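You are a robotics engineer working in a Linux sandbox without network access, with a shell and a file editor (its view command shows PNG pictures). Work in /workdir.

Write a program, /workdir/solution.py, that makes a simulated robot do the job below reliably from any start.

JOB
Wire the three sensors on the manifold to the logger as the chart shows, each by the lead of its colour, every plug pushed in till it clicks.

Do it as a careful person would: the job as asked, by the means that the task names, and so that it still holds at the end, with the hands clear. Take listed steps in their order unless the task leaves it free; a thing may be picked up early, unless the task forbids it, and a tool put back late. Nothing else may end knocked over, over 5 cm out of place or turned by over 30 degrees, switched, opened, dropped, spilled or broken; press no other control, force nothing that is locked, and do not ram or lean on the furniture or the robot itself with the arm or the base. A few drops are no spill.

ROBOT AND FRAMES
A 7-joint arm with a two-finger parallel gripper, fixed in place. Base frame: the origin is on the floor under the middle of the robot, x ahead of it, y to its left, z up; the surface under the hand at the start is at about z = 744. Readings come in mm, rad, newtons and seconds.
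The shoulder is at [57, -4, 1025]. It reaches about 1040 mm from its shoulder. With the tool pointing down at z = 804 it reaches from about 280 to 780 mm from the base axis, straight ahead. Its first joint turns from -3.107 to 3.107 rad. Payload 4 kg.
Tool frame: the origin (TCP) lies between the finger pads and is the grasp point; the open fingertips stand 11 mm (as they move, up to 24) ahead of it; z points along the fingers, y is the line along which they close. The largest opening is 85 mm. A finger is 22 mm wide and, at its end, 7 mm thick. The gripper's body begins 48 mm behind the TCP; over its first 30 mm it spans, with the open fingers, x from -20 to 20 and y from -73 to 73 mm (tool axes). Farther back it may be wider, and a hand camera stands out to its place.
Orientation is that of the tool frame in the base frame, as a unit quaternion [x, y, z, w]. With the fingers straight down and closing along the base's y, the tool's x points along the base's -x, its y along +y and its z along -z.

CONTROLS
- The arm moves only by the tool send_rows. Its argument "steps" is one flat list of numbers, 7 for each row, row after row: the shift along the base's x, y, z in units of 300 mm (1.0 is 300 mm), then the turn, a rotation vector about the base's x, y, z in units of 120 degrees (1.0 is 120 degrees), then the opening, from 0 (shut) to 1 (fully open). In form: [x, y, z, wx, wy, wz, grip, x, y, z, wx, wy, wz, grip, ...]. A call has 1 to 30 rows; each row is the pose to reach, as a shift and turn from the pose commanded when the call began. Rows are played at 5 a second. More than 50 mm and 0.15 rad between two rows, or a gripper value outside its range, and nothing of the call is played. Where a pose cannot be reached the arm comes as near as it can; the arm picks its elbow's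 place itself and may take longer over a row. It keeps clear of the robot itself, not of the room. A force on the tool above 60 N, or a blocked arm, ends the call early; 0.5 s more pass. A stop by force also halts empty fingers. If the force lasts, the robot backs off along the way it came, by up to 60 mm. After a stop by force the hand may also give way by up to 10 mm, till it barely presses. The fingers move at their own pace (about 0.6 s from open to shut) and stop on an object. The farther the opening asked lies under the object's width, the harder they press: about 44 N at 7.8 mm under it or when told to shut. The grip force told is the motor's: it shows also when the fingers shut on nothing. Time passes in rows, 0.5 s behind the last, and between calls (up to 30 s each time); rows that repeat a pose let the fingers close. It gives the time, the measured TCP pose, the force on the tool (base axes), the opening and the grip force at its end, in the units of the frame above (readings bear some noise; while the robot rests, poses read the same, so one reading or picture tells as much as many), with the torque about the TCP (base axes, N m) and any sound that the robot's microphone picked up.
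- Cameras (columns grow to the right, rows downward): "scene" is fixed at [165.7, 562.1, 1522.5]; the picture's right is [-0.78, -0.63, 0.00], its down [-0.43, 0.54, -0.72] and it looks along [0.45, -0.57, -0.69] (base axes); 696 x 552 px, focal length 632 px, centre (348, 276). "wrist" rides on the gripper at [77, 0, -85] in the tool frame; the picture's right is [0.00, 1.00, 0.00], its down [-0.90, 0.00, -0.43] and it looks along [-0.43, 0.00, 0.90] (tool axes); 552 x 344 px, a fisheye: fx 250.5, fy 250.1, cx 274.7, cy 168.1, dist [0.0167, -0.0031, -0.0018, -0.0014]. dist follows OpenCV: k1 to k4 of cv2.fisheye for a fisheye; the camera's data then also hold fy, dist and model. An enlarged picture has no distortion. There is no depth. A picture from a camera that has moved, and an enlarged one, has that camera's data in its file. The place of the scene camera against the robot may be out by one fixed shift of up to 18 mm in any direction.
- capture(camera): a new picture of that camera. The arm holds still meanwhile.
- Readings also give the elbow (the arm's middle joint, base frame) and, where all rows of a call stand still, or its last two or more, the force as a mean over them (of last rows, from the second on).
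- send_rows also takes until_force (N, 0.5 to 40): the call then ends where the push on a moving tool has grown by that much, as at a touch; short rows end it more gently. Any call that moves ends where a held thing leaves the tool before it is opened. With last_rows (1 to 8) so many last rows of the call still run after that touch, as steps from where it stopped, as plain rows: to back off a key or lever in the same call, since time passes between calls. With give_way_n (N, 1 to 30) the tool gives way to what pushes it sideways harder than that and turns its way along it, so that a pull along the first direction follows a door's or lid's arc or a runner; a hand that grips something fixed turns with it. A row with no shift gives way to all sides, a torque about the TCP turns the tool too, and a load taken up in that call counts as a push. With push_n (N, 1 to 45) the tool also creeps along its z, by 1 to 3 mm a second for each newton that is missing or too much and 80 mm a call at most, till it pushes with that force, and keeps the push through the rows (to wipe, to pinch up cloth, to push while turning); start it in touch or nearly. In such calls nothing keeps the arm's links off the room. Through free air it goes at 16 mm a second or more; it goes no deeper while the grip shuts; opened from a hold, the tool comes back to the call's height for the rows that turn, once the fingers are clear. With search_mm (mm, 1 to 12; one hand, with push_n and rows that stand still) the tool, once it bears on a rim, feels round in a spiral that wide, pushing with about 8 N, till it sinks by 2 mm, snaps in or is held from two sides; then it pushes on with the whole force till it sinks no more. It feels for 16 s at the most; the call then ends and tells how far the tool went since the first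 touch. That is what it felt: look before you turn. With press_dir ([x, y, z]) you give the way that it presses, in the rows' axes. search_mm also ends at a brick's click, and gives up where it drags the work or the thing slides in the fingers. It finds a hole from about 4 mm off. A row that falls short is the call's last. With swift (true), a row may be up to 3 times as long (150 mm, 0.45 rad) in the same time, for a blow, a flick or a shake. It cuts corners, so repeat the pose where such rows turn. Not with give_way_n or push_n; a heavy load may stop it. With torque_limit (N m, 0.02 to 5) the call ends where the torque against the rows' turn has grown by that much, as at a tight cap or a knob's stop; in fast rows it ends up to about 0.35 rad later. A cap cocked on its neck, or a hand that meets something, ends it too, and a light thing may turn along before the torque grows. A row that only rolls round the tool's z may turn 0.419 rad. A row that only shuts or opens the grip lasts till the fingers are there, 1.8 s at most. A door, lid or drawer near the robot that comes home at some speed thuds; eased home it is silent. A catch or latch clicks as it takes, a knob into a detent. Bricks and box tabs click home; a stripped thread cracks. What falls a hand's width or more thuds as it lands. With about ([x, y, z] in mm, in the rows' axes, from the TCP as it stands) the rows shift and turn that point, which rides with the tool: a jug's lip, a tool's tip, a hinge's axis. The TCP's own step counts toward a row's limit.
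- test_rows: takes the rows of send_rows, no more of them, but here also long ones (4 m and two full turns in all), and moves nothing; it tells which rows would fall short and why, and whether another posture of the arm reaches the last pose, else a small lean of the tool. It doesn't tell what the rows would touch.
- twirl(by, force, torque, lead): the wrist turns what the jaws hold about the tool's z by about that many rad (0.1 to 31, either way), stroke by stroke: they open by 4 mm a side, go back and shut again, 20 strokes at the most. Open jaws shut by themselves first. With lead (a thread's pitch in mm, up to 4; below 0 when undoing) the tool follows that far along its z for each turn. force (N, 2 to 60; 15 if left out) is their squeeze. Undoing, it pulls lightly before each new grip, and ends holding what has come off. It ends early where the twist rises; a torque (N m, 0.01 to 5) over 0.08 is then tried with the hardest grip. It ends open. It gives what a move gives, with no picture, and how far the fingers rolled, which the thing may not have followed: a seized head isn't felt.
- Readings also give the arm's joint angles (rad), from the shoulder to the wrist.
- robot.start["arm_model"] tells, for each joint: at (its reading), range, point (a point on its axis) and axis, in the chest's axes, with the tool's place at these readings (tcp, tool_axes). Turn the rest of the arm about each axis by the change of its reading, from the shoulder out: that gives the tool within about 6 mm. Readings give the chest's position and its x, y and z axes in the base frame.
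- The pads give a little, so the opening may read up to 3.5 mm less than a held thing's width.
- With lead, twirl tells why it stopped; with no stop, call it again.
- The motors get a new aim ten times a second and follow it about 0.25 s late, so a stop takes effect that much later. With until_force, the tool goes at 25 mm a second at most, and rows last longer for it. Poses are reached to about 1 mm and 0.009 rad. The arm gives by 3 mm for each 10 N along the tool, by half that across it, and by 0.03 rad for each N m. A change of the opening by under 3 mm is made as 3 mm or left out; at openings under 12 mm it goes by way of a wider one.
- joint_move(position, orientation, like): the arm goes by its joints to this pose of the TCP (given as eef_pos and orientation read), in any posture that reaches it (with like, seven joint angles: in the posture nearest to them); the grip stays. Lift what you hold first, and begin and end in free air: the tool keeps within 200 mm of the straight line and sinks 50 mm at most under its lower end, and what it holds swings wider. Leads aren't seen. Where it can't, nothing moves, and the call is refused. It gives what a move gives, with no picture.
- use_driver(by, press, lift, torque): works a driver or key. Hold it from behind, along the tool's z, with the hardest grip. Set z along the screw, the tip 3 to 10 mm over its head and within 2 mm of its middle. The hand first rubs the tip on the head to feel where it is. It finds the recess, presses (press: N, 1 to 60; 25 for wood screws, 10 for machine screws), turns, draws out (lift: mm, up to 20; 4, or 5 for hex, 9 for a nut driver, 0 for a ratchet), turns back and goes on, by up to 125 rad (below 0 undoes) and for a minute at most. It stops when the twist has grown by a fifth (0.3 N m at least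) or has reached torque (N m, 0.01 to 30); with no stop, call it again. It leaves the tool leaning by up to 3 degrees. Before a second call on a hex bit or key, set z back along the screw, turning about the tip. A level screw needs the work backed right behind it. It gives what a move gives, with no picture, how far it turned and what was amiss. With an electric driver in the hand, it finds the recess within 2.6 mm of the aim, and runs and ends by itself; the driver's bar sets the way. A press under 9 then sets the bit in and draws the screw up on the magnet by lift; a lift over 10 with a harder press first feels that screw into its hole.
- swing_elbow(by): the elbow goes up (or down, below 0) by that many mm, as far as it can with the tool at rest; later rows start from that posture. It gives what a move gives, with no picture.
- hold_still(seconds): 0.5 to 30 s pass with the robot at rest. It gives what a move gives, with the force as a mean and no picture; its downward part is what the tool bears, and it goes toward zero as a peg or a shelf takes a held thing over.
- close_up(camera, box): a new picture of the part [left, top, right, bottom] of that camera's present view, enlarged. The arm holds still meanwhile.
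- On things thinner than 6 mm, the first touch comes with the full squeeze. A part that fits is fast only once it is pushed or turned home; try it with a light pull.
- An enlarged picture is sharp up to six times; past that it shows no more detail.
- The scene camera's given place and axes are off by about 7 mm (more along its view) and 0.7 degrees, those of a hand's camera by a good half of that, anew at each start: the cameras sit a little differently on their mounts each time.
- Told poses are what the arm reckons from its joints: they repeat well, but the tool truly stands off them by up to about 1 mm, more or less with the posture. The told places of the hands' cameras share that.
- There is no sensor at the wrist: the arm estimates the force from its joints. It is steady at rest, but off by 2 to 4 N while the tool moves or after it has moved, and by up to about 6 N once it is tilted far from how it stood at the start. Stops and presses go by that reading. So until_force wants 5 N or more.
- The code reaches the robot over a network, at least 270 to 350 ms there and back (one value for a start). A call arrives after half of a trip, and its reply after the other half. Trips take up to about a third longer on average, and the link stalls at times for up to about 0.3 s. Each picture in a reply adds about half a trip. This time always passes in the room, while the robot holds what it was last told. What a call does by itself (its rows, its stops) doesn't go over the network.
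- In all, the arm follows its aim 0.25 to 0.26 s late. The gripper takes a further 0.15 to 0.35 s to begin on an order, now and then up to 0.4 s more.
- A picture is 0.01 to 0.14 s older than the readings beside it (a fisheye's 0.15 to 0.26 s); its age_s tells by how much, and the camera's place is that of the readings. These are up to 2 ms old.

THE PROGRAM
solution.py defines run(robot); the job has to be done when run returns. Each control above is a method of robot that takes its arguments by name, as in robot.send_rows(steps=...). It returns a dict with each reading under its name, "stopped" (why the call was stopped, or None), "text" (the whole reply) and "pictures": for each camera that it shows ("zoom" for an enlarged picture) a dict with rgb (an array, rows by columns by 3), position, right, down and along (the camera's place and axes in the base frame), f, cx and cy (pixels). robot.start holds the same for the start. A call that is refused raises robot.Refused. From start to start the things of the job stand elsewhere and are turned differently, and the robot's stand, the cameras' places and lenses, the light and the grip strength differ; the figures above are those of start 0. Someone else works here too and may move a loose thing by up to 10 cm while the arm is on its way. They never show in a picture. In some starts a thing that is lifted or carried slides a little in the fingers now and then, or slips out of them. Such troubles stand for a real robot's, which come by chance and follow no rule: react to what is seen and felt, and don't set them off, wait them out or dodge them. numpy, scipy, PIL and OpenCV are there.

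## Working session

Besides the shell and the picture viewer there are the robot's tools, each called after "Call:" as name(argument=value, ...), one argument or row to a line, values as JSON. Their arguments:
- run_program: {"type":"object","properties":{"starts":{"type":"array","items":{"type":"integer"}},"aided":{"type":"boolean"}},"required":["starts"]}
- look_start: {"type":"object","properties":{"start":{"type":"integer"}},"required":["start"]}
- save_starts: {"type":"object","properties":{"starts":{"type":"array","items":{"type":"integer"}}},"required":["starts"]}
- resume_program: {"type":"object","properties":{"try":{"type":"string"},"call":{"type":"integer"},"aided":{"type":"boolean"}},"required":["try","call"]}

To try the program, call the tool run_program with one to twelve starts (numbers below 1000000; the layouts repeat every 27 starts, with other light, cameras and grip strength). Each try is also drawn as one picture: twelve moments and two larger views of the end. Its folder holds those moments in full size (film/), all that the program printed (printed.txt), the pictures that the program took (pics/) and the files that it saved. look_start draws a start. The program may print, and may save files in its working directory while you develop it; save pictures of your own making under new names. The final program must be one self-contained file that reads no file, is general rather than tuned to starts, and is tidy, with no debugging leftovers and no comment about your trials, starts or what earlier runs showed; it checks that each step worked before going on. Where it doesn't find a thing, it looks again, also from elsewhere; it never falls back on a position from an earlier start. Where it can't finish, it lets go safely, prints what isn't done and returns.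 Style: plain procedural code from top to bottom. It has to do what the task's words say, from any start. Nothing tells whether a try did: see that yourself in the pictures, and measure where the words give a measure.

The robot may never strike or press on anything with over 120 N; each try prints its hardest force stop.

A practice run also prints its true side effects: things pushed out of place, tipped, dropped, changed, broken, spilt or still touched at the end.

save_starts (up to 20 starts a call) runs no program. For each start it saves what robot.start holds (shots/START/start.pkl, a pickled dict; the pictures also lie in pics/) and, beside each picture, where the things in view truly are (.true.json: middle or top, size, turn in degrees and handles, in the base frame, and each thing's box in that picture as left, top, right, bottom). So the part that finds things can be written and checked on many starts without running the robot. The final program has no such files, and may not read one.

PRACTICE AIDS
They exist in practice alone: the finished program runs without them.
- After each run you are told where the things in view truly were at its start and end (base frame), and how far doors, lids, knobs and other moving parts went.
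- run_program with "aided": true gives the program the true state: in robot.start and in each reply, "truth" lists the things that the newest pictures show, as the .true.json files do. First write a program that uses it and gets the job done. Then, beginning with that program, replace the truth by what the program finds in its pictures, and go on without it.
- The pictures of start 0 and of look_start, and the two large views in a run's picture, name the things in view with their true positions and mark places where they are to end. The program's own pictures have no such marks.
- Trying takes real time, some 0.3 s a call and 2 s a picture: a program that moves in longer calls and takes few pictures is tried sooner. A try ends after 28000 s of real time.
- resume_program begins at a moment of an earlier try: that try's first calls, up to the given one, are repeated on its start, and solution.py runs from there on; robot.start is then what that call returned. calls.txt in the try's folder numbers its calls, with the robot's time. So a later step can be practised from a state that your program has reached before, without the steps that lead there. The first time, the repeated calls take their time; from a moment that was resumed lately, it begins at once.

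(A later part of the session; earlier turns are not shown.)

Call:
run_program(
  starts=[1080,1081,1082,1083,1085,1086,1089,1090,1091,1092,1093,1094],
)

```text
start 1080: the program ran to its end; ended at 561 s after 282 calls; force stops 0; side effects: none; picture: runs/042_start1080/film.png
truly, at the start (base frame, mm): red calibration lead middle [435.0, 183.0, 744.0]; red sensor plug middle [653.0, 430.0, 755.0], turned -100.0 degrees; red logger plug middle [467.0, -154.0, 753.0], turned -117.0 degrees; yellow calibration lead middle [512.0, 114.0, 747.0]; yellow sensor plug middle [619.0, 312.0, 755.0], turned -89.0 degrees; yellow logger plug middle [601.0, -38.0, 753.0], turned -52.0 degrees; blue calibration lead middle [495.0, 127.0, 750.0]; blue sensor plug middle [577.0, 198.0, 756.0], turned -105.0 degrees; blue logger plug middle [575.0, 53.0, 753.0], turned -70.0 degrees
truly, at the end (base frame, mm): red calibration lead middle [502.0, 163.0, 754.0]; red sensor plug middle [691.0, 381.0, 785.0], turned -95.0 degrees; red logger plug middle [651.0, -85.0, 785.0], turned -95.0 degrees; yellow calibration lead middle [575.0, 69.0, 757.0]; yellow sensor plug middle [682.0, 274.0, 785.0], turned -95.0 degrees; yellow logger plug middle [646.0, -155.0, 785.0], turned -95.0 degrees; blue calibration lead middle [586.0, 87.0, 768.0]; blue sensor plug middle [673.0, 167.0, 785.0], turned -95.0 degrees; blue logger plug middle [657.0, -15.0, 785.0], turned -95.0 degrees
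Done: all six plugs sit home as the chart shows.

start 1081: the program ran to its end; ended at 510 s after 268 calls; force stops 0; side effects: none; picture: runs/042_start1081/film.png
truly, at the start (base frame, mm): red calibration lead middle [440.0, 215.0, 751.0]; red sensor plug middle [605.0, 475.0, 759.0], turned -102.0 degrees; red logger plug middle [508.0, -68.0, 756.0], turned -93.0 degrees; yellow calibration lead middle [423.0, 229.0, 751.0]; yellow sensor plug middle [517.0, 393.0, 760.0], turned -144.0 degrees; yellow logger plug middle [479.0, -12.0, 756.0], turned -117.0 degrees; blue calibration lead middle [468.0, 164.0, 750.0]; blue sensor plug middle [536.0, 249.0, 759.0], turned -109.0 degrees; blue logger plug middle [552.0, 52.0, 756.0], turned -100.0 degrees
truly, at the end (base frame, mm): red calibration lead middle [514.0, 230.0, 758.0]; red sensor plug middle [684.0, 469.0, 790.0], turned -98.0 degrees; red logger plug middle [622.0, -2.0, 789.0], turned -98.0 degrees; yellow calibration lead middle [551.0, 143.0, 760.0]; yellow sensor plug middle [668.0, 355.0, 790.0], turned -98.0 degrees; yellow logger plug middle [612.0, -73.0, 789.0], turned -98.0 degrees; blue calibration lead middle [559.0, 167.0, 770.0]; blue sensor plug middle [653.0, 242.0, 790.0], turned -98.0 degrees; blue logger plug middle [631.0, 70.0, 789.0], turned -98.0 degrees
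Done: all six plugs sit home as the chart shows.

start 1082: the program ran to its end; ended at 523 s after 272 calls; force stops 0; side effects: none; picture: runs/042_start1082/film.png
truly, at the start (base frame, mm): red calibration lead middle [377.0, 220.0, 744.0]; red sensor plug middle [466.0, 512.0, 754.0], turned -81.0 degrees; red logger plug middle [547.0, -32.0, 751.0], turned -81.0 degrees; yellow calibration lead middle [329.0, 275.0, 746.0]; yellow sensor plug middle [400.0, 451.0, 754.0], turned -116.0 degrees; yellow logger plug middle [444.0, 49.0, 751.0], turned -122.0 degrees; blue calibration lead middle [447.0, 225.0, 745.0]; blue sensor plug middle [544.0, 326.0, 754.0], turned -94.0 degrees; blue logger plug middle [496.0, 101.0, 751.0], turned -101.0 degrees
truly, at the end (base frame, mm): red calibration lead middle [422.0, 270.0, 752.0]; red sensor plug middle [555.0, 531.0, 785.0], turned -89.0 degrees; red logger plug middle [567.0, 56.0, 784.0], turned -89.0 degrees; yellow calibration lead middle [476.0, 192.0, 755.0]; yellow sensor plug middle [558.0, 416.0, 784.0], turned -88.0 degrees; yellow logger plug middle [569.0, -17.0, 785.0], turned -89.0 degrees; blue calibration lead middle [478.0, 216.0, 766.0]; blue sensor plug middle [560.0, 302.0, 785.0], turned -89.0 degrees; blue logger plug middle [565.0, 129.0, 784.0], turned -88.0 degrees
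Done: all six plugs sit home as the chart shows.

start 1083: the program ran to its end; ended at 484 s after 262 calls; force stops 0; side effects: none; picture: runs/042_start1083/film.png
truly, at the start (base frame, mm): red calibration lead middle [180.0, 413.0, 742.0]; red sensor plug middle [-26.0, 666.0, 750.0], turned -3.0 degrees; red logger plug middle [486.0, 363.0, 747.0], turned -35.0 degrees; yellow calibration lead middle [208.0, 372.0, 743.0]; yellow sensor plug middle [171.0, 561.0, 750.0], turned -67.0 degrees; yellow logger plug middle [401.0, 313.0, 748.0], turned -20.0 degrees; blue calibration lead middle [315.0, 397.0, 742.0]; blue sensor plug middle [272.0, 529.0, 750.0], turned -16.0 degrees; blue logger plug middle [412.0, 421.0, 747.0], turned -6.0 degrees
truly, at the end (base frame, mm): red calibration lead middle [231.0, 430.0, 749.0]; red sensor plug middle [97.0, 685.0, 780.0], turned -38.0 degrees; red logger plug middle [464.0, 395.0, 779.0], turned -38.0 degrees; yellow calibration lead middle [289.0, 416.0, 755.0]; yellow sensor plug middle [182.0, 618.0, 780.0], turned -38.0 degrees; yellow logger plug middle [520.0, 352.0, 779.0], turned -38.0 degrees; blue calibration lead middle [285.0, 432.0, 763.0]; blue sensor plug middle [268.0, 551.0, 780.0], turned -38.0 degrees; blue logger plug middle [410.0, 439.0, 780.0], turned -38.0 degrees
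Done: all six plugs sit home as the chart shows.

start 1085: the program ran to its end; ended at 556 s after 284 calls; force stops 0; side effects: none; picture: runs/042_start1085/film.png
truly, at the start (base frame, mm): red calibration lead middle [337.0, 284.0, 746.0]; red sensor plug middle [404.0, 547.0, 755.0], turned -136.0 degrees; red logger plug middle [408.0, -56.0, 753.0], turned -133.0 degrees; yellow calibration lead middle [405.0, 225.0, 746.0]; yellow sensor plug middle [457.0, 451.0, 755.0], turned -65.0 degrees; yellow logger plug middle [558.0, 80.0, 753.0], turned -69.0 degrees; blue calibration lead middle [453.0, 238.0, 747.0]; blue sensor plug middle [491.0, 342.0, 755.0], turned -79.0 degrees; blue logger plug middle [553.0, 144.0, 753.0], turned -86.0 degrees
truly, at the end (base frame, mm): red calibration lead middle [416.0, 240.0, 753.0]; red sensor plug middle [559.0, 515.0, 784.0], turned -87.0 degrees; red logger plug middle [584.0, 47.0, 785.0], turned -87.0 degrees; yellow calibration lead middle [490.0, 185.0, 757.0]; yellow sensor plug middle [566.0, 406.0, 784.0], turned -87.0 degrees; yellow logger plug middle [588.0, -26.0, 785.0], turned -86.0 degrees; blue calibration lead middle [504.0, 212.0, 769.0]; blue sensor plug middle [572.0, 298.0, 784.0], turned -87.0 degrees; blue logger plug middle [580.0, 119.0, 786.0], turned -86.0 degrees
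Done: all six plugs sit home as the chart shows.

start 1086: the program ran to its end; ended at 460 s after 262 calls; force stops 0; side effects: none; picture: runs/042_start1086/film.png
truly, at the start (base frame, mm): red calibration lead middle [337.0, 230.0, 675.0]; red sensor plug middle [416.0, 509.0, 745.0], turned -94.0 degrees; red logger plug middle [463.0, -26.0, 743.0], turned -89.0 degrees; yellow calibration lead middle [478.0, 265.0, 736.0]; yellow sensor plug middle [519.0, 518.0, 744.0], turned -56.0 degrees; yellow logger plug middle [609.0, 135.0, 742.0], turned -43.0 degrees; blue calibration lead middle [476.0, 257.0, 736.0]; blue sensor plug middle [549.0, 368.0, 744.0], turned -85.0 degrees; blue logger plug middle [551.0, 175.0, 742.0], turned -66.0 degrees
truly, at the end (base frame, mm): red calibration lead middle [440.0, 274.0, 743.0]; red sensor plug middle [598.0, 539.0, 774.0], turned -87.0 degrees; red logger plug middle [619.0, 71.0, 775.0], turned -87.0 degrees; yellow calibration lead middle [519.0, 205.0, 746.0]; yellow sensor plug middle [603.0, 431.0, 774.0], turned -86.0 degrees; yellow logger plug middle [623.0, -2.0, 775.0], turned -87.0 degrees; blue calibration lead middle [530.0, 232.0, 754.0]; blue sensor plug middle [609.0, 322.0, 773.0], turned -87.0 degrees; blue logger plug middle [616.0, 144.0, 775.0], turned -86.0 degrees
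Done: all six plugs sit home as the chart shows.

start 1089: the program ran to its end; ended at 460 s after 255 calls; force stops 0; side effects: none; picture: runs/042_start1089/film.png
truly, at the start (base frame, mm): red calibration lead middle [374.0, 292.0, 742.0]; red sensor plug middle [427.0, 641.0, 750.0], turned -53.0 degrees; red logger plug middle [520.0, -1.0, 747.0], turned -71.0 degrees; yellow calibration lead middle [345.0, 301.0, 741.0]; yellow sensor plug middle [441.0, 488.0, 750.0], turned -74.0 degrees; yellow logger plug middle [497.0, 140.0, 747.0], turned -86.0 degrees; blue calibration lead middle [409.0, 292.0, 741.0]; blue sensor plug middle [459.0, 384.0, 750.0], turned -97.0 degrees; blue logger plug middle [519.0, 217.0, 747.0], turned -79.0 degrees
truly, at the end (base frame, mm): red calibration lead middle [390.0, 345.0, 748.0]; red sensor plug middle [518.0, 598.0, 780.0], turned -85.0 degrees; red logger plug middle [559.0, 127.0, 779.0], turned -85.0 degrees; yellow calibration lead middle [457.0, 265.0, 751.0]; yellow sensor plug middle [528.0, 486.0, 780.0], turned -85.0 degrees; yellow logger plug middle [564.0, 57.0, 779.0], turned -86.0 degrees; blue calibration lead middle [461.0, 279.0, 762.0]; blue sensor plug middle [536.0, 374.0, 780.0], turned -86.0 degrees; blue logger plug middle [553.0, 198.0, 779.0], turned -85.0 degrees
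Done: all six plugs sit home as the chart shows.

start 1090: the program ran to its end; ended at 532 s after 277 calls; force stops 0; side effects: none; picture: runs/042_start1090/film.png
truly, at the start (base frame, mm): red calibration lead middle [336.0, 301.0, 738.0]; red sensor plug middle [400.0, 604.0, 745.0], turned -77.0 degrees; red logger plug middle [521.0, 60.0, 743.0], turned -58.0 degrees; yellow calibration lead middle [338.0, 295.0, 737.0]; yellow sensor plug middle [436.0, 501.0, 745.0], turned -78.0 degrees; yellow logger plug middle [456.0, 108.0, 743.0], turned -77.0 degrees; blue calibration lead middle [432.0, 249.0, 737.0]; blue sensor plug middle [484.0, 367.0, 745.0], turned -73.0 degrees; blue logger plug middle [521.0, 204.0, 743.0], turned -44.0 degrees
truly, at the end (base frame, mm): red calibration lead middle [438.0, 331.0, 744.0]; red sensor plug middle [499.0, 630.0, 773.0], turned -80.0 degrees; red logger plug middle [572.0, 169.0, 775.0], turned -80.0 degrees; yellow calibration lead middle [461.0, 305.0, 746.0]; yellow sensor plug middle [516.0, 525.0, 774.0], turned -80.0 degrees; yellow logger plug middle [583.0, 98.0, 775.0], turned -81.0 degrees; blue calibration lead middle [465.0, 319.0, 757.0]; blue sensor plug middle [534.0, 420.0, 774.0], turned -81.0 degrees; blue logger plug middle [560.0, 240.0, 775.0], turned -80.0 degrees
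Done: all six plugs sit home as the chart shows.

start 1091: the program ran to its end; ended at 481 s after 250 calls; force stops 0; side effects: none; picture: runs/042_start1091/film.png
truly, at the start (base frame, mm): red calibration lead middle [376.0, 127.0, 697.0]; red sensor plug middle [583.0, 335.0, 751.0], turned -94.0 degrees; red logger plug middle [401.0, -166.0, 748.0], turned -128.0 degrees; yellow calibration lead middle [484.0, 99.0, 742.0]; yellow sensor plug middle [615.0, 275.0, 751.0], turned -114.0 degrees; yellow logger plug middle [532.0, -133.0, 749.0], turned -112.0 degrees; blue calibration lead middle [536.0, 87.0, 743.0]; blue sensor plug middle [630.0, 82.0, 751.0], turned -155.0 degrees; blue logger plug middle [574.0, -18.0, 749.0], turned -126.0 degrees
truly, at the end (base frame, mm): red calibration lead middle [490.0, 129.0, 750.0]; red sensor plug middle [703.0, 336.0, 780.0], turned -103.0 degrees; red logger plug middle [597.0, -120.0, 781.0], turned -103.0 degrees; yellow calibration lead middle [543.0, 36.0, 753.0]; yellow sensor plug middle [679.0, 230.0, 780.0], turned -103.0 degrees; yellow logger plug middle [581.0, -191.0, 781.0], turned -103.0 degrees; blue calibration lead middle [553.0, 49.0, 762.0]; blue sensor plug middle [655.0, 125.0, 780.0], turned -103.0 degrees; blue logger plug middle [613.0, -50.0, 781.0], turned -103.0 degrees; connector shell middle [1088.0, 437.0, 753.0], turned -103.0 degrees
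Done: all six plugs sit home as the chart shows.

start 1092: the program ran to its end; ended at 557 s after 277 calls; force stops 0; side effects: none; picture: runs/042_start1092/film.png
truly, at the start (base frame, mm): red calibration lead middle [430.0, 109.0, 739.0]; red sensor plug middle [559.0, 365.0, 748.0], turned -111.0 degrees; red logger plug middle [521.0, -144.0, 746.0], turned -58.0 degrees; yellow calibration lead middle [470.0, 122.0, 739.0]; yellow sensor plug middle [615.0, 318.0, 748.0], turned -83.0 degrees; yellow logger plug middle [535.0, -106.0, 746.0], turned -114.0 degrees; blue calibration lead middle [494.0, 76.0, 739.0]; blue sensor plug middle [570.0, 189.0, 748.0], turned -85.0 degrees; blue logger plug middle [570.0, -22.0, 746.0], turned -81.0 degrees
truly, at the end (base frame, mm): red calibration lead middle [480.0, 170.0, 746.0]; red sensor plug middle [668.0, 393.0, 779.0], turned -102.0 degrees; red logger plug middle [572.0, -70.0, 780.0], turned -102.0 degrees; yellow calibration lead middle [516.0, 87.0, 751.0]; yellow sensor plug middle [646.0, 282.0, 779.0], turned -101.0 degrees; yellow logger plug middle [557.0, -143.0, 780.0], turned -101.0 degrees; blue calibration lead middle [522.0, 106.0, 759.0]; blue sensor plug middle [623.0, 172.0, 779.0], turned -102.0 degrees; blue logger plug middle [587.0, 3.0, 779.0], turned -102.0 degrees
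Done: all six plugs sit home as the chart shows.

start 1093: the program ran to its end; ended at 456 s after 239 calls; force stops 0; side effects: none; picture: runs/042_start1093/film.png
truly, at the start (base frame, mm): red calibration lead middle [364.0, 160.0, 703.0]; red sensor plug middle [370.0, 459.0, 752.0], turned -64.0 degrees; red logger plug middle [590.0, -43.0, 749.0], turned -81.0 degrees; yellow calibration lead middle [447.0, 196.0, 743.0]; yellow sensor plug middle [467.0, 417.0, 752.0], turned -67.0 degrees; yellow logger plug middle [619.0, 58.0, 749.0], turned -67.0 degrees; blue calibration lead middle [464.0, 163.0, 743.0]; blue sensor plug middle [452.0, 315.0, 752.0], turned -33.0 degrees; blue logger plug middle [577.0, 105.0, 749.0], turned -58.0 degrees
truly, at the end (base frame, mm): red calibration lead middle [470.0, 273.0, 750.0]; red sensor plug middle [569.0, 555.0, 783.0], turned -79.0 degrees; red logger plug middle [665.0, 89.0, 781.0], turned -79.0 degrees; yellow calibration lead middle [549.0, 214.0, 754.0]; yellow sensor plug middle [592.0, 442.0, 783.0], turned -79.0 degrees; yellow logger plug middle [679.0, 20.0, 781.0], turned -79.0 degrees; blue calibration lead middle [551.0, 228.0, 764.0]; blue sensor plug middle [614.0, 329.0, 783.0], turned -79.0 degrees; blue logger plug middle [652.0, 159.0, 781.0], turned -79.0 degrees
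Done: all six plugs sit home as the chart shows.

start 1094: the program ran to its end; ended at 475 s after 249 calls; force stops 0; side effects: none; picture: runs/042_start1094/film.png
truly, at the start (base frame, mm): red calibration lead middle [384.0, 153.0, 738.0]; red sensor plug middle [487.0, 438.0, 746.0], turned -84.0 degrees; red logger plug middle [520.0, -150.0, 745.0], turned -107.0 degrees; yellow calibration lead middle [434.0, 224.0, 738.0]; yellow sensor plug middle [586.0, 386.0, 746.0], turned -105.0 degrees; yellow logger plug middle [489.0, 9.0, 745.0], turned -105.0 degrees; blue calibration lead middle [433.0, 209.0, 738.0]; blue sensor plug middle [529.0, 291.0, 746.0], turned -108.0 degrees; blue logger plug middle [470.0, 67.0, 745.0], turned -120.0 degrees
truly, at the end (base frame, mm): red calibration lead middle [494.0, 228.0, 746.0]; red sensor plug middle [638.0, 485.0, 776.0], turned -89.0 degrees; red logger plug middle [635.0, 18.0, 779.0], turned -89.0 degrees; yellow calibration lead middle [550.0, 161.0, 749.0]; yellow sensor plug middle [638.0, 379.0, 775.0], turned -90.0 degrees; yellow logger plug middle [635.0, -56.0, 778.0], turned -90.0 degrees; blue calibration lead middle [555.0, 189.0, 755.0]; blue sensor plug middle [639.0, 272.0, 776.0], turned -90.0 degrees; blue logger plug middle [634.0, 93.0, 778.0], turned -89.0 degrees
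Done: all six plugs sit home as the chart shows.
```

```bash
cd /workdir && ls -la solution.py && wc -l solution.py && md5sum solution.py && ls runs | tail -15 && grep -n "dbg\|open(\|pickle\|truth" solution.py | head
```

```text
-rw-r--r-- 1 agent agent 61447 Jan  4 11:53 solution.py
1248 solution.py
eafdfcc233eed5022991edab2cf82b77  solution.py
041_start317
041_start318
041_start342
042_start1080
042_start1081
042_start1082
042_start1083
042_start1085
042_start1086
042_start1089
042_start1090
042_start1091
042_start1092
042_start1093
042_start1094
```

```bash
cd /workdir && sed -n 1,420p solution.py
```

```text
"""Wire the three sensors on the manifold to the logger as the chart shows.

Each lead has a flat plug for its sensor and a round plug for the logger. The hand's camera
measures the six sockets, reads the chart and the sockets' labels, and measures each plug on the
bench and again in the fingers. Every plug is taken by its sides, felt into its socket and pushed
till it is heard to snap. At the end the camera checks that all six sit home.

Lengths are in mm, angles in rad, forces in N.
"""
from itertools import combinations, permutations, product

import cv2
import numpy as np
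from scipy.optimize import least_squares
from scipy.spatial.transform import Rotation

UP = np.array([0.0, 0.0, 1.0])
BENCH_GUESS = 744.0      # stated height of the bench, used only until it has been measured
SOCKET_HEIGHT = 41.0     # of the sockets' axes over the bench, roughly
CLEAR_HEIGHT = BENCH_GUESS + 200    # of a hand that is clear of leads and fixtures
RIM = (28.3, 20.0)       # width and height of the light line round a sensor's socket
FULL_OPENING = 85.0
FINGERTIP = 24.0         # how far the nearly shut fingertips stand ahead of the TCP
FINGER_CORNER = np.array([-11.0, 0.0, FINGERTIP])    # their foremost point, in the tool frame
SHOULDER = np.array([57.0, -4.0, 1025.0])
HAND_LENGTH = 309.0      # from the wrist's middle to the TCP
WRIST_REACH = (265.0, 715.0)    # from the shoulder, least and most
PLUG_BACK = -12.5        # where a plug's body ends and its tail begins
HARD_GRIP = 8.0          # cost of a grip above which the plug is drawn clear first

# Pushes tried in turn till a plug snaps, as (force, wiggle). A plug that is held by its sides
# slides in the fingers under a harder push.
PUSHES_BY_THE_SIDES = ((17, 0), (22, 0), (25, 6), (28, -8), (31, 8), (33, -8), (35, 6))
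PUSHES_FROM_BEHIND = ((13, 0), (22, 0), (28, 6), (32, -7), (35, 7), (39, -7), (42, 6), (45, -6))

# Hue range (degrees) and least saturation of each lead, and the mix of R, G and B that is
# high on the lead and low on bench, fingers and fittings.
COLOURS = {
    "red": {"hue": (-25, 22), "saturation": 0.55, "mix": (1.0, -1.15, 0.0)},
    "yellow": {"hue": (30, 62), "saturation": 0.66, "mix": (0.6, 0.4, -1.45)},
    "blue": {"hue": (195, 240), "saturation": 0.45, "mix": (-1.0, 0.0, 1.0)},
}

# Shapes of the plugs at size 1, with x from the cord to the tip. A part is the convex hull of
# its sections, each (x, half width, half height, corner radius).
PLUGS = {
    "flat": {
        "parts": [
            [(-26.5, 3.0, 3.0, 3.0), (-12.5, 5.0, 5.0, 5.0)],
            [(-12.5, 12.9, 9.7, 0.3), (-12.1, 13.9, 10.7, 1.2), (-11.0, 14.4, 11.2, 1.7),
             (12.5, 14.4, 11.2, 1.7), (13.6, 13.9, 10.7, 1.2), (14.0, 12.9, 9.7, 0.3)],
        ],
        "width": 30.0, "height": 22.4, "shoulder": 14.0, "tip": 26.5,
        "hold": -3.0, "sunk": 2.0, "leans": (0.45, 0.3, 0.55, 0.15),
    },
    "round": {
        "parts": [
            [(-25.5, 3.0, 3.0, 3.0), (-12.5, 5.0, 5.0, 5.0)],
            [(-12.5, 7.4, 7.4, 7.4), (-11.5, 8.2, 8.2, 8.2), (4.0, 8.2, 8.2, 8.2)],
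            [(2.5, 8.2, 8.2, 8.2), (4.5, 8.9, 8.9, 8.9), (15.0, 8.9, 8.9, 8.9), (16.0, 8.0, 8.0, 8.0)],
        ],
        "width": 18.0, "height": 18.0, "shoulder": 16.0, "tip": 26.0,
        "hold": -4.0, "sunk": 4.5, "leans": (0.25, 0.15, 0.35, 0.08),
    },
}

# Views of a row of sockets, as (turn, lean, distance, tilt). The last ones are spares.
SOCKET_VIEWS = ((0, 0.65, 340, 0.05), (0, 0.6, 215, 0.38), (0.55, 0.4, 240, 0.3), (0, 0.2, 240, 0.42),
                (-0.55, 0.4, 240, 0.3), (-0.25, 0.55, 260, 0.35), (0.25, 0.55, 260, 0.35))

# Views of the bench, as (swing about the base, shift forward, turn, lean).
BENCH_VIEWS = ((0, 0, 0, 0.1), (0, 30, 0, 0.5), (0.4, 0, 0, 0.1), (-0.4, 0, 0, 0.1), (0, -130, 0, 0.05),
               (0, 60, 0.5, 0.55), (0, 60, -0.5, 0.55))


# ---------------------------------------------------------------- geometry

def unit(vector):
    return vector / np.linalg.norm(vector)


def ahead(heading):
    return np.array([np.cos(heading), np.sin(heading), 0.0])


def left(heading):
    return np.array([-np.sin(heading), np.cos(heading), 0.0])


def heading_of(vector):
    return np.arctan2(vector[1], vector[0])


def tool_rotation(heading, lean):
    """Fingers down and leaning forward along the heading, with the camera behind them."""
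    return Rotation.from_euler("ZY", [heading, np.pi - lean])


def project(picture, points):
    offset = np.asarray(points, float) - picture["position"]
    x, y, z = offset @ picture["right"], offset @ picture["down"], offset @ picture["along"]
    if "dist" in picture:
        radius = np.maximum(np.hypot(x, y), 1e-9)
        angle = np.arctan2(radius, z)
        scale = angle * np.polyval([*picture["dist"][::-1], 1.0], angle ** 2) / radius
    else:
        scale = 1.0 / np.maximum(z, 1e-3)
    return np.stack([picture["cx"] + picture["f"] * x * scale,
                     picture["cy"] + picture.get("fy", picture["f"]) * y * scale], -1)


def camera_axes(picture):
    return np.array([picture["right"], picture["down"], picture["along"]]).T


def camera_rays(picture, pixels):
    """Rays through pixels of an undistorted picture, in the camera's own axes."""
    flat = (np.asarray(pixels, float) - [picture["cx"], picture["cy"]]) / picture["f"]
    return np.concatenate([flat, np.ones_like(flat[..., :1])], -1)


def onto_plane(picture, pixels, point, normal=UP):
    rays = camera_rays(picture, pixels) @ camera_axes(picture).T
    return picture["position"] + rays * ((point - picture["position"]) @ normal / (rays @ normal))[..., None]


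def pixels_per_mm(picture, point):
    return picture["f"] / ((point - picture["position"]) @ picture["along"])


def sample(image, pixels, outside=0):
    pixels = np.asarray(pixels, np.float32)
    return cv2.remap(image, pixels[..., 0], pixels[..., 1], cv2.INTER_LINEAR, borderValue=outside)


def plane_grid(middle, across, down, half_width, half_height, step):
    columns = np.arange(-half_width, half_width + step / 2, step)
    rows = np.arange(-half_height, half_height + step / 2, step)
    return middle + columns[None, :, None] * across + rows[:, None, None] * down


def grey(picture):
    return picture["rgb"].astype(np.float32).mean(2)


def colour_masks(picture):
    smooth = cv2.GaussianBlur(picture["rgb"].astype(np.float32) / 255, (0, 0), 0.8)
    hue, saturation, value = cv2.split(cv2.cvtColor(smooth, cv2.COLOR_RGB2HSV))
    hue = (hue + 60) % 360 - 60
    return {name: ((hue > c["hue"][0]) & (hue < c["hue"][1]) & (saturation > c["saturation"])
                   & (value > 0.16)).astype(np.uint8) for name, c in COLOURS.items()}


# ---------------------------------------------------------------- arm and camera

def new_arm(robot):
    """What is known of the arm: its last readings, and the hand's camera in the tool frame."""
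    arm = {"robot": robot, "grip": 1.0, "snapped": False, "mount_error": np.zeros(6)}
    note(arm, robot.start)
    wrist = robot.start["pictures"]["wrist"]
    arm["lens"] = wrist
    arm["camera_at"] = arm["rot"].inv().apply(wrist["position"] - arm["pos"])
    arm["camera_axes"] = arm["rot"].inv().as_matrix() @ camera_axes(wrist)
    return arm


def note(arm, reply):
    arm["pos"] = np.array(reply["eef_pos"], float)
    arm["rot"] = Rotation.from_quat(reply["orientation"])
    arm["force"] = np.array(reply["force"], float)
    arm["opening"] = reply["opening"]
    arm["joints"] = reply["joint angles"]
    arm["snapped"] = arm["snapped"] or "snap" in str(reply.get("heard"))
    return reply


def move(arm, pos, rot=None, step=40.0, **options):
    """Go straight to a pose, in rows of at most the given length."""
    rot = arm["rot"] if rot is None else rot
    while True:
        shift = pos - arm["pos"]
        turn = (rot * arm["rot"].inv()).as_rotvec()
        count = int(max(1, np.ceil(np.linalg.norm(shift) / step), np.ceil(np.linalg.norm(turn) / 0.12)))
        parts = [min(1.0, row / count) for row in range(1, min(count, 29) + 2)]
        rows = [[*(shift * part / 300), *(turn * part / np.radians(120)), arm["grip"]] for part in parts]
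        before = arm["pos"]
        reply = note(arm, arm["robot"].send_rows(steps=np.ravel(rows).tolist(), **options))
        if parts[-1] == 1.0 or reply["stopped"] or np.linalg.norm(arm["pos"] - before) < step:
            return reply


def set_opening(arm, opening):
    arm["grip"] = float(np.clip(opening / FULL_OPENING, 0, 1))
    return note(arm, arm["robot"].send_rows(steps=[0.0] * 6 + [arm["grip"]]))


def press(arm, direction, force, shifts=np.zeros((6, 3)), turn=np.zeros(3), **options):
    """Push along a direction with a force, while the hand makes small shifts and a small turn."""
    rows = [[*(shift / 300), *(turn / np.radians(120)), arm["grip"]] for shift in shifts]
    return note(arm, arm["robot"].send_rows(steps=np.ravel(rows).tolist(), push_n=float(force),
                                            press_dir=direction.tolist(), **options))


def out_of_reach(pos, rot):
    """By how much a pose lies too far from the shoulder, or too near to it."""
    distance = np.linalg.norm(pos - rot.apply([0, 0, HAND_LENGTH]) - SHOULDER)
    return max(0.0, WRIST_REACH[0] - distance, distance - WRIST_REACH[1])


def free_the_wrist(arm, heading):
    """Take the posture in which the hand can turn far to both sides of the way it reaches."""
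    for reach, height in ((540, 1100), (590, 1120), (500, 1150)):
        try:
            note(arm, arm["robot"].joint_move(
                position=(ahead(heading) * reach + UP * height).tolist(),
                orientation=tool_rotation(heading, 0.85).as_quat().tolist(),
                like=[heading - 1.1, 0.85, -1.5, 1.9, -2.0, -0.9, -1.0]))
            return True
        except arm["robot"].Refused:
            continue
    return False


def keep_elbow_out(arm):
    """With the elbow out to the right, the wrist stays clear of its limits and its dead point."""
    joints = arm["joints"]
    if joints[5] > 0 or joints[2] > 0:
        free_the_wrist(arm, heading_of(arm["pos"]))
    elif -np.sin(joints[1]) * np.sin(joints[2]) < 0.5 and joints[6] > -2.0:
        note(arm, arm["robot"].swing_elbow(by=-60))


def share_wrist_load(arm):
    """Swing the elbow till two wrist joints share a forward push; one alone is too weak for it."""
    for _ in range(4):
        roll, pitch, twist = arm["joints"][4:]
        on_roll, on_pitch = abs(np.sin(twist) * np.sin(pitch)), abs(np.cos(twist))
        if on_roll > max(0.66, on_pitch + 0.15) and roll > -2.55:
            note(arm, arm["robot"].swing_elbow(by=30))
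        elif on_pitch > max(0.66, on_roll + 0.2):
            note(arm, arm["robot"].swing_elbow(by=-40))


def aim_camera(arm, target, heading, lean, distance, tilt=0.25):
    """Look at a target along a line that is tilted forward from the fingers, clear of them."""
    keep_elbow_out(arm)
    sight = np.array([-np.sin(tilt), 0.0, np.cos(tilt)])
    rots = [tool_rotation(heading, lean + more) for more in (0, 0.08, -0.08, 0.16, -0.16, 0.24)]
    poses = [(target - rot.apply(arm["camera_at"] + distance * sight), rot) for rot in rots]
    move(arm, *min(poses, key=lambda pose: out_of_reach(*pose)))


def remounted(picture, error):
    """The picture with its camera shifted and turned by the error of the mount."""
    axes = camera_axes(picture)
    right, down, along = (axes @ Rotation.from_rotvec(error[3:]).as_matrix()).T
    return {**picture, "position": picture["position"] + axes @ error[:3],
            "right": right, "down": down, "along": along}


def zoom(arm, target, half_size):
    """An enlarged picture from the hand's camera, of so many mm to each side of a target."""
    right, down, along = (arm["rot"].as_matrix() @ arm["camera_axes"]).T
    view = remounted({**arm["lens"], "position": arm["pos"] + arm["rot"].apply(arm["camera_at"]),
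                      "right": right, "down": down, "along": along}, arm["mount_error"])
    height, width = view["rgb"].shape[:2]
    half = view["f"] * np.arctan(half_size / np.linalg.norm(target - view["position"]))
    half = np.clip(half, 46, height / 2 - 1)
    u, v = np.clip(project(view, target), half, [width - 1 - half, height - 1 - half])
    box = [float(edge) for edge in (u - half, v - half, u + half, v + half)]
    return remounted(arm["robot"].close_up(camera="wrist", box=box)["pictures"]["zoom"], arm["mount_error"])


# ---------------------------------------------------------------- sockets

def find_rings(picture):
    """Middles of the logger's sockets: a dark hole in a light ring in a dark ring."""
    image = cv2.GaussianBlur(grey(picture), (0, 0), 0.7)
    paper = cv2.morphologyEx(image, cv2.MORPH_CLOSE, np.ones((61, 61), np.uint8))
    found = []
    for level in (0.62, 0.5, 0.72, 0.4):
        contours, tree = cv2.findContours((image < level * paper).astype(np.uint8),
                                          cv2.RETR_TREE, cv2.CHAIN_APPROX_NONE)
        for index, outer in enumerate(contours):
            ring = tree[0][index][2]
            hole = tree[0][ring][2] if ring >= 0 else -1
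            if hole < 0 or len(outer) < 40 or min(len(contours[ring]), len(contours[hole])) < 12:
                continue
            middle, (short, long), _ = cv2.fitEllipse(outer)
            area = cv2.contourArea(outer)
            inner = np.array([cv2.fitEllipse(contours[k])[0] for k in (ring, hole)])
            if (abs(area / (np.pi * short * long / 4) - 1) < 0.04 and short > 0.35 * long
                    and 0.12 < cv2.contourArea(contours[hole]) / area < 0.42
                    and np.abs(inner - middle).max() < 0.07 * long
                    and all(np.linalg.norm(inner[0] - other) > 6 for other in found)):
                found.append(inner[0])
    return found


def face_grid(middle, heading, half_width, half_height, step):
    return plane_grid(middle, -left(heading), -UP, half_width, half_height, step)


def face_patch(picture, middle, heading, half_width, half_height):
    """A part of an upright face, as seen squarely from the front."""
    return sample(grey(picture), project(picture, face_grid(middle, heading, half_width, half_height, 0.2)))


def is_frame(window):
    """Whether a light line runs along each of the four edges of a window."""
    rows, columns = np.median(window, 1), np.median(window, 0)
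    return min(rows[:10].max(), rows[-10:].max(), columns[:10].max(), columns[-10:].max()) > 0.05


def light_frames(patch, step):
    """The score, row and column of each thin light rectangle of about a rim's size."""
    ground = cv2.morphologyEx(cv2.GaussianBlur(patch, (0, 0), 1), cv2.MORPH_OPEN, np.ones((11, 11), np.uint8))
    lines = np.clip(np.log((patch + 10) / (ground + 10)), 0, 0.35)
    best, halves = np.zeros_like(lines), np.zeros((*lines.shape, 2), int)
    for size in np.arange(0.82, 1.28, 0.02):
        w, h = (int(round(side * size / step / 2)) + 5 for side in RIM)
        frame = cv2.rectangle(np.zeros((2 * h + 1, 2 * w + 1), np.float32), (5, 5), (2 * w - 5, 2 * h - 5), 1)
        score = cv2.matchTemplate(lines, cv2.GaussianBlur(frame, (0, 0), 1.5), cv2.TM_CCOEFF_NORMED)
        score = np.pad(score, ((h,), (w,)))
        halves[score > np.maximum(best, 0.5)] = w, h
        best = np.maximum(best, score)
    found = []
    for v, u in np.argwhere((best > 0.5) & (best == cv2.dilate(best, np.ones((41, 41), np.uint8)))):
        w, h = halves[v, u]
        if is_frame(lines[v - h:v + h + 1, u - w:u + w + 1]):
            found.append((best[v, u], v, u))
    return found


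def find_rims(picture, place, heading, reach, turns):
    """Middles of the sensors' sockets: thin light rectangles on an upright face round a place."""
    step, found = 0.25, []
    for turn in turns:
        pixels = project(picture, face_grid(place, heading + turn, reach + 20, 0.7 * reach + 20, step))
        found += [(score, pixels[v, u]) for score, v, u in light_frames(sample(grey(picture), pixels), step)]
    middles = []
    for _, middle in sorted(found, key=lambda entry: -entry[0]):
        if all(np.linalg.norm(middle - other) > 10 * pixels_per_mm(picture, place) for other in middles):
            middles.append(middle)
    return middles


def find_sockets(picture, kind, place, heading, reach, turns=(0,)):
    return find_rims(picture, place, heading, reach, turns) if kind == "flat" else find_rings(picture)


def row_of_three(points):
    """The three points that best form an evenly spaced row, from the robot's left to its right."""
    best, least = None, 9.0
    for trio in combinations(points, 3):
        for middle in range(3):
            first, last = (trio[k] for k in range(3) if k != middle)
            bend = np.linalg.norm((first + last) / 2 - trio[middle])
            if bend < least and 90 < np.linalg.norm(first - last) < 290:
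                best, least = np.array([first, trio[middle], last]), bend
    if best is not None and np.cross(best[2], best[0])[2] < 0:
        best = best[::-1]
    return best


def row_heading(row):
    """The way in which plugs go into a row of sockets."""
    return heading_of(row[0] - row[2]) - np.pi / 2


def spot_row(arm, kind, target, heading):
    """The rough places of a row of sockets, if it is in view from before a target."""
    aim_camera(arm, target, heading, 0.55, 330, tilt=0.3)
    points, row = [], None
    for offset in (0, 115, -115):
        middle = target + left(heading) * offset
        picture = zoom(arm, middle, 90)
        pixels = find_sockets(picture, kind, middle, heading, 90, (-0.2, -0.1, 0, 0.1, 0.2))
        points += [onto_plane(picture, pixel, target) for pixel in pixels]
        row = row_of_three(points)
        if row is not None:
            break
    return row


def sight_row(arm, kind, row):
    """Sights of each socket of a row from several sides. None if one of them doesn't show."""
    sights, seen = [], np.zeros(3, int)
    for number, (turn, lean, distance, tilt) in enumerate(SOCKET_VIEWS):
        if (number >= 5 and seen.min() >= 4) or number - seen.min() >= 4:
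            break
        aim_camera(arm, row[1], row_heading(row) + turn, lean, distance, tilt)
        for index, place in enumerate(row):
            picture = zoom(arm, place, 45)
            pixels = [pixel for pixel in find_sockets(picture, kind, place, row_heading(row), 22)
                      if np.linalg.norm(pixel - project(picture, place)) < 22 * pixels_per_mm(picture, place)]
            if pixels:
                sights.append((kind, index, picture, pixels[0]))
                seen[index] += 1
    return sights if seen.min() >= 2 else None


def search_row(arm, kind, place, heading):
    """Look for a row of sockets round a place, from one viewpoint after another."""
    for forward, aside, turn in ((0, 0, 0), (0, 0, 0.4), (0, 0, -0.4), (-90, 0, 0), (90, 0, 0),
                                 (0, 220, 0), (0, -220, 0), (0, 440, 0), (0, -440, 0)):
        row = spot_row(arm, kind, place + ahead(heading) * forward + left(heading) * aside, heading + turn)
        sights = None if row is None else sight_row(arm, kind, row)
        if sights:
            return row, sights
    return None, []


def triangulate(rows, sights):
    """The sockets' places and the error of the camera's mount that best explain all sights."""
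    kinds = list(rows)

    def misfit(x):
        places = x[6:].reshape(-1, 3, 3)
        misses = []
```

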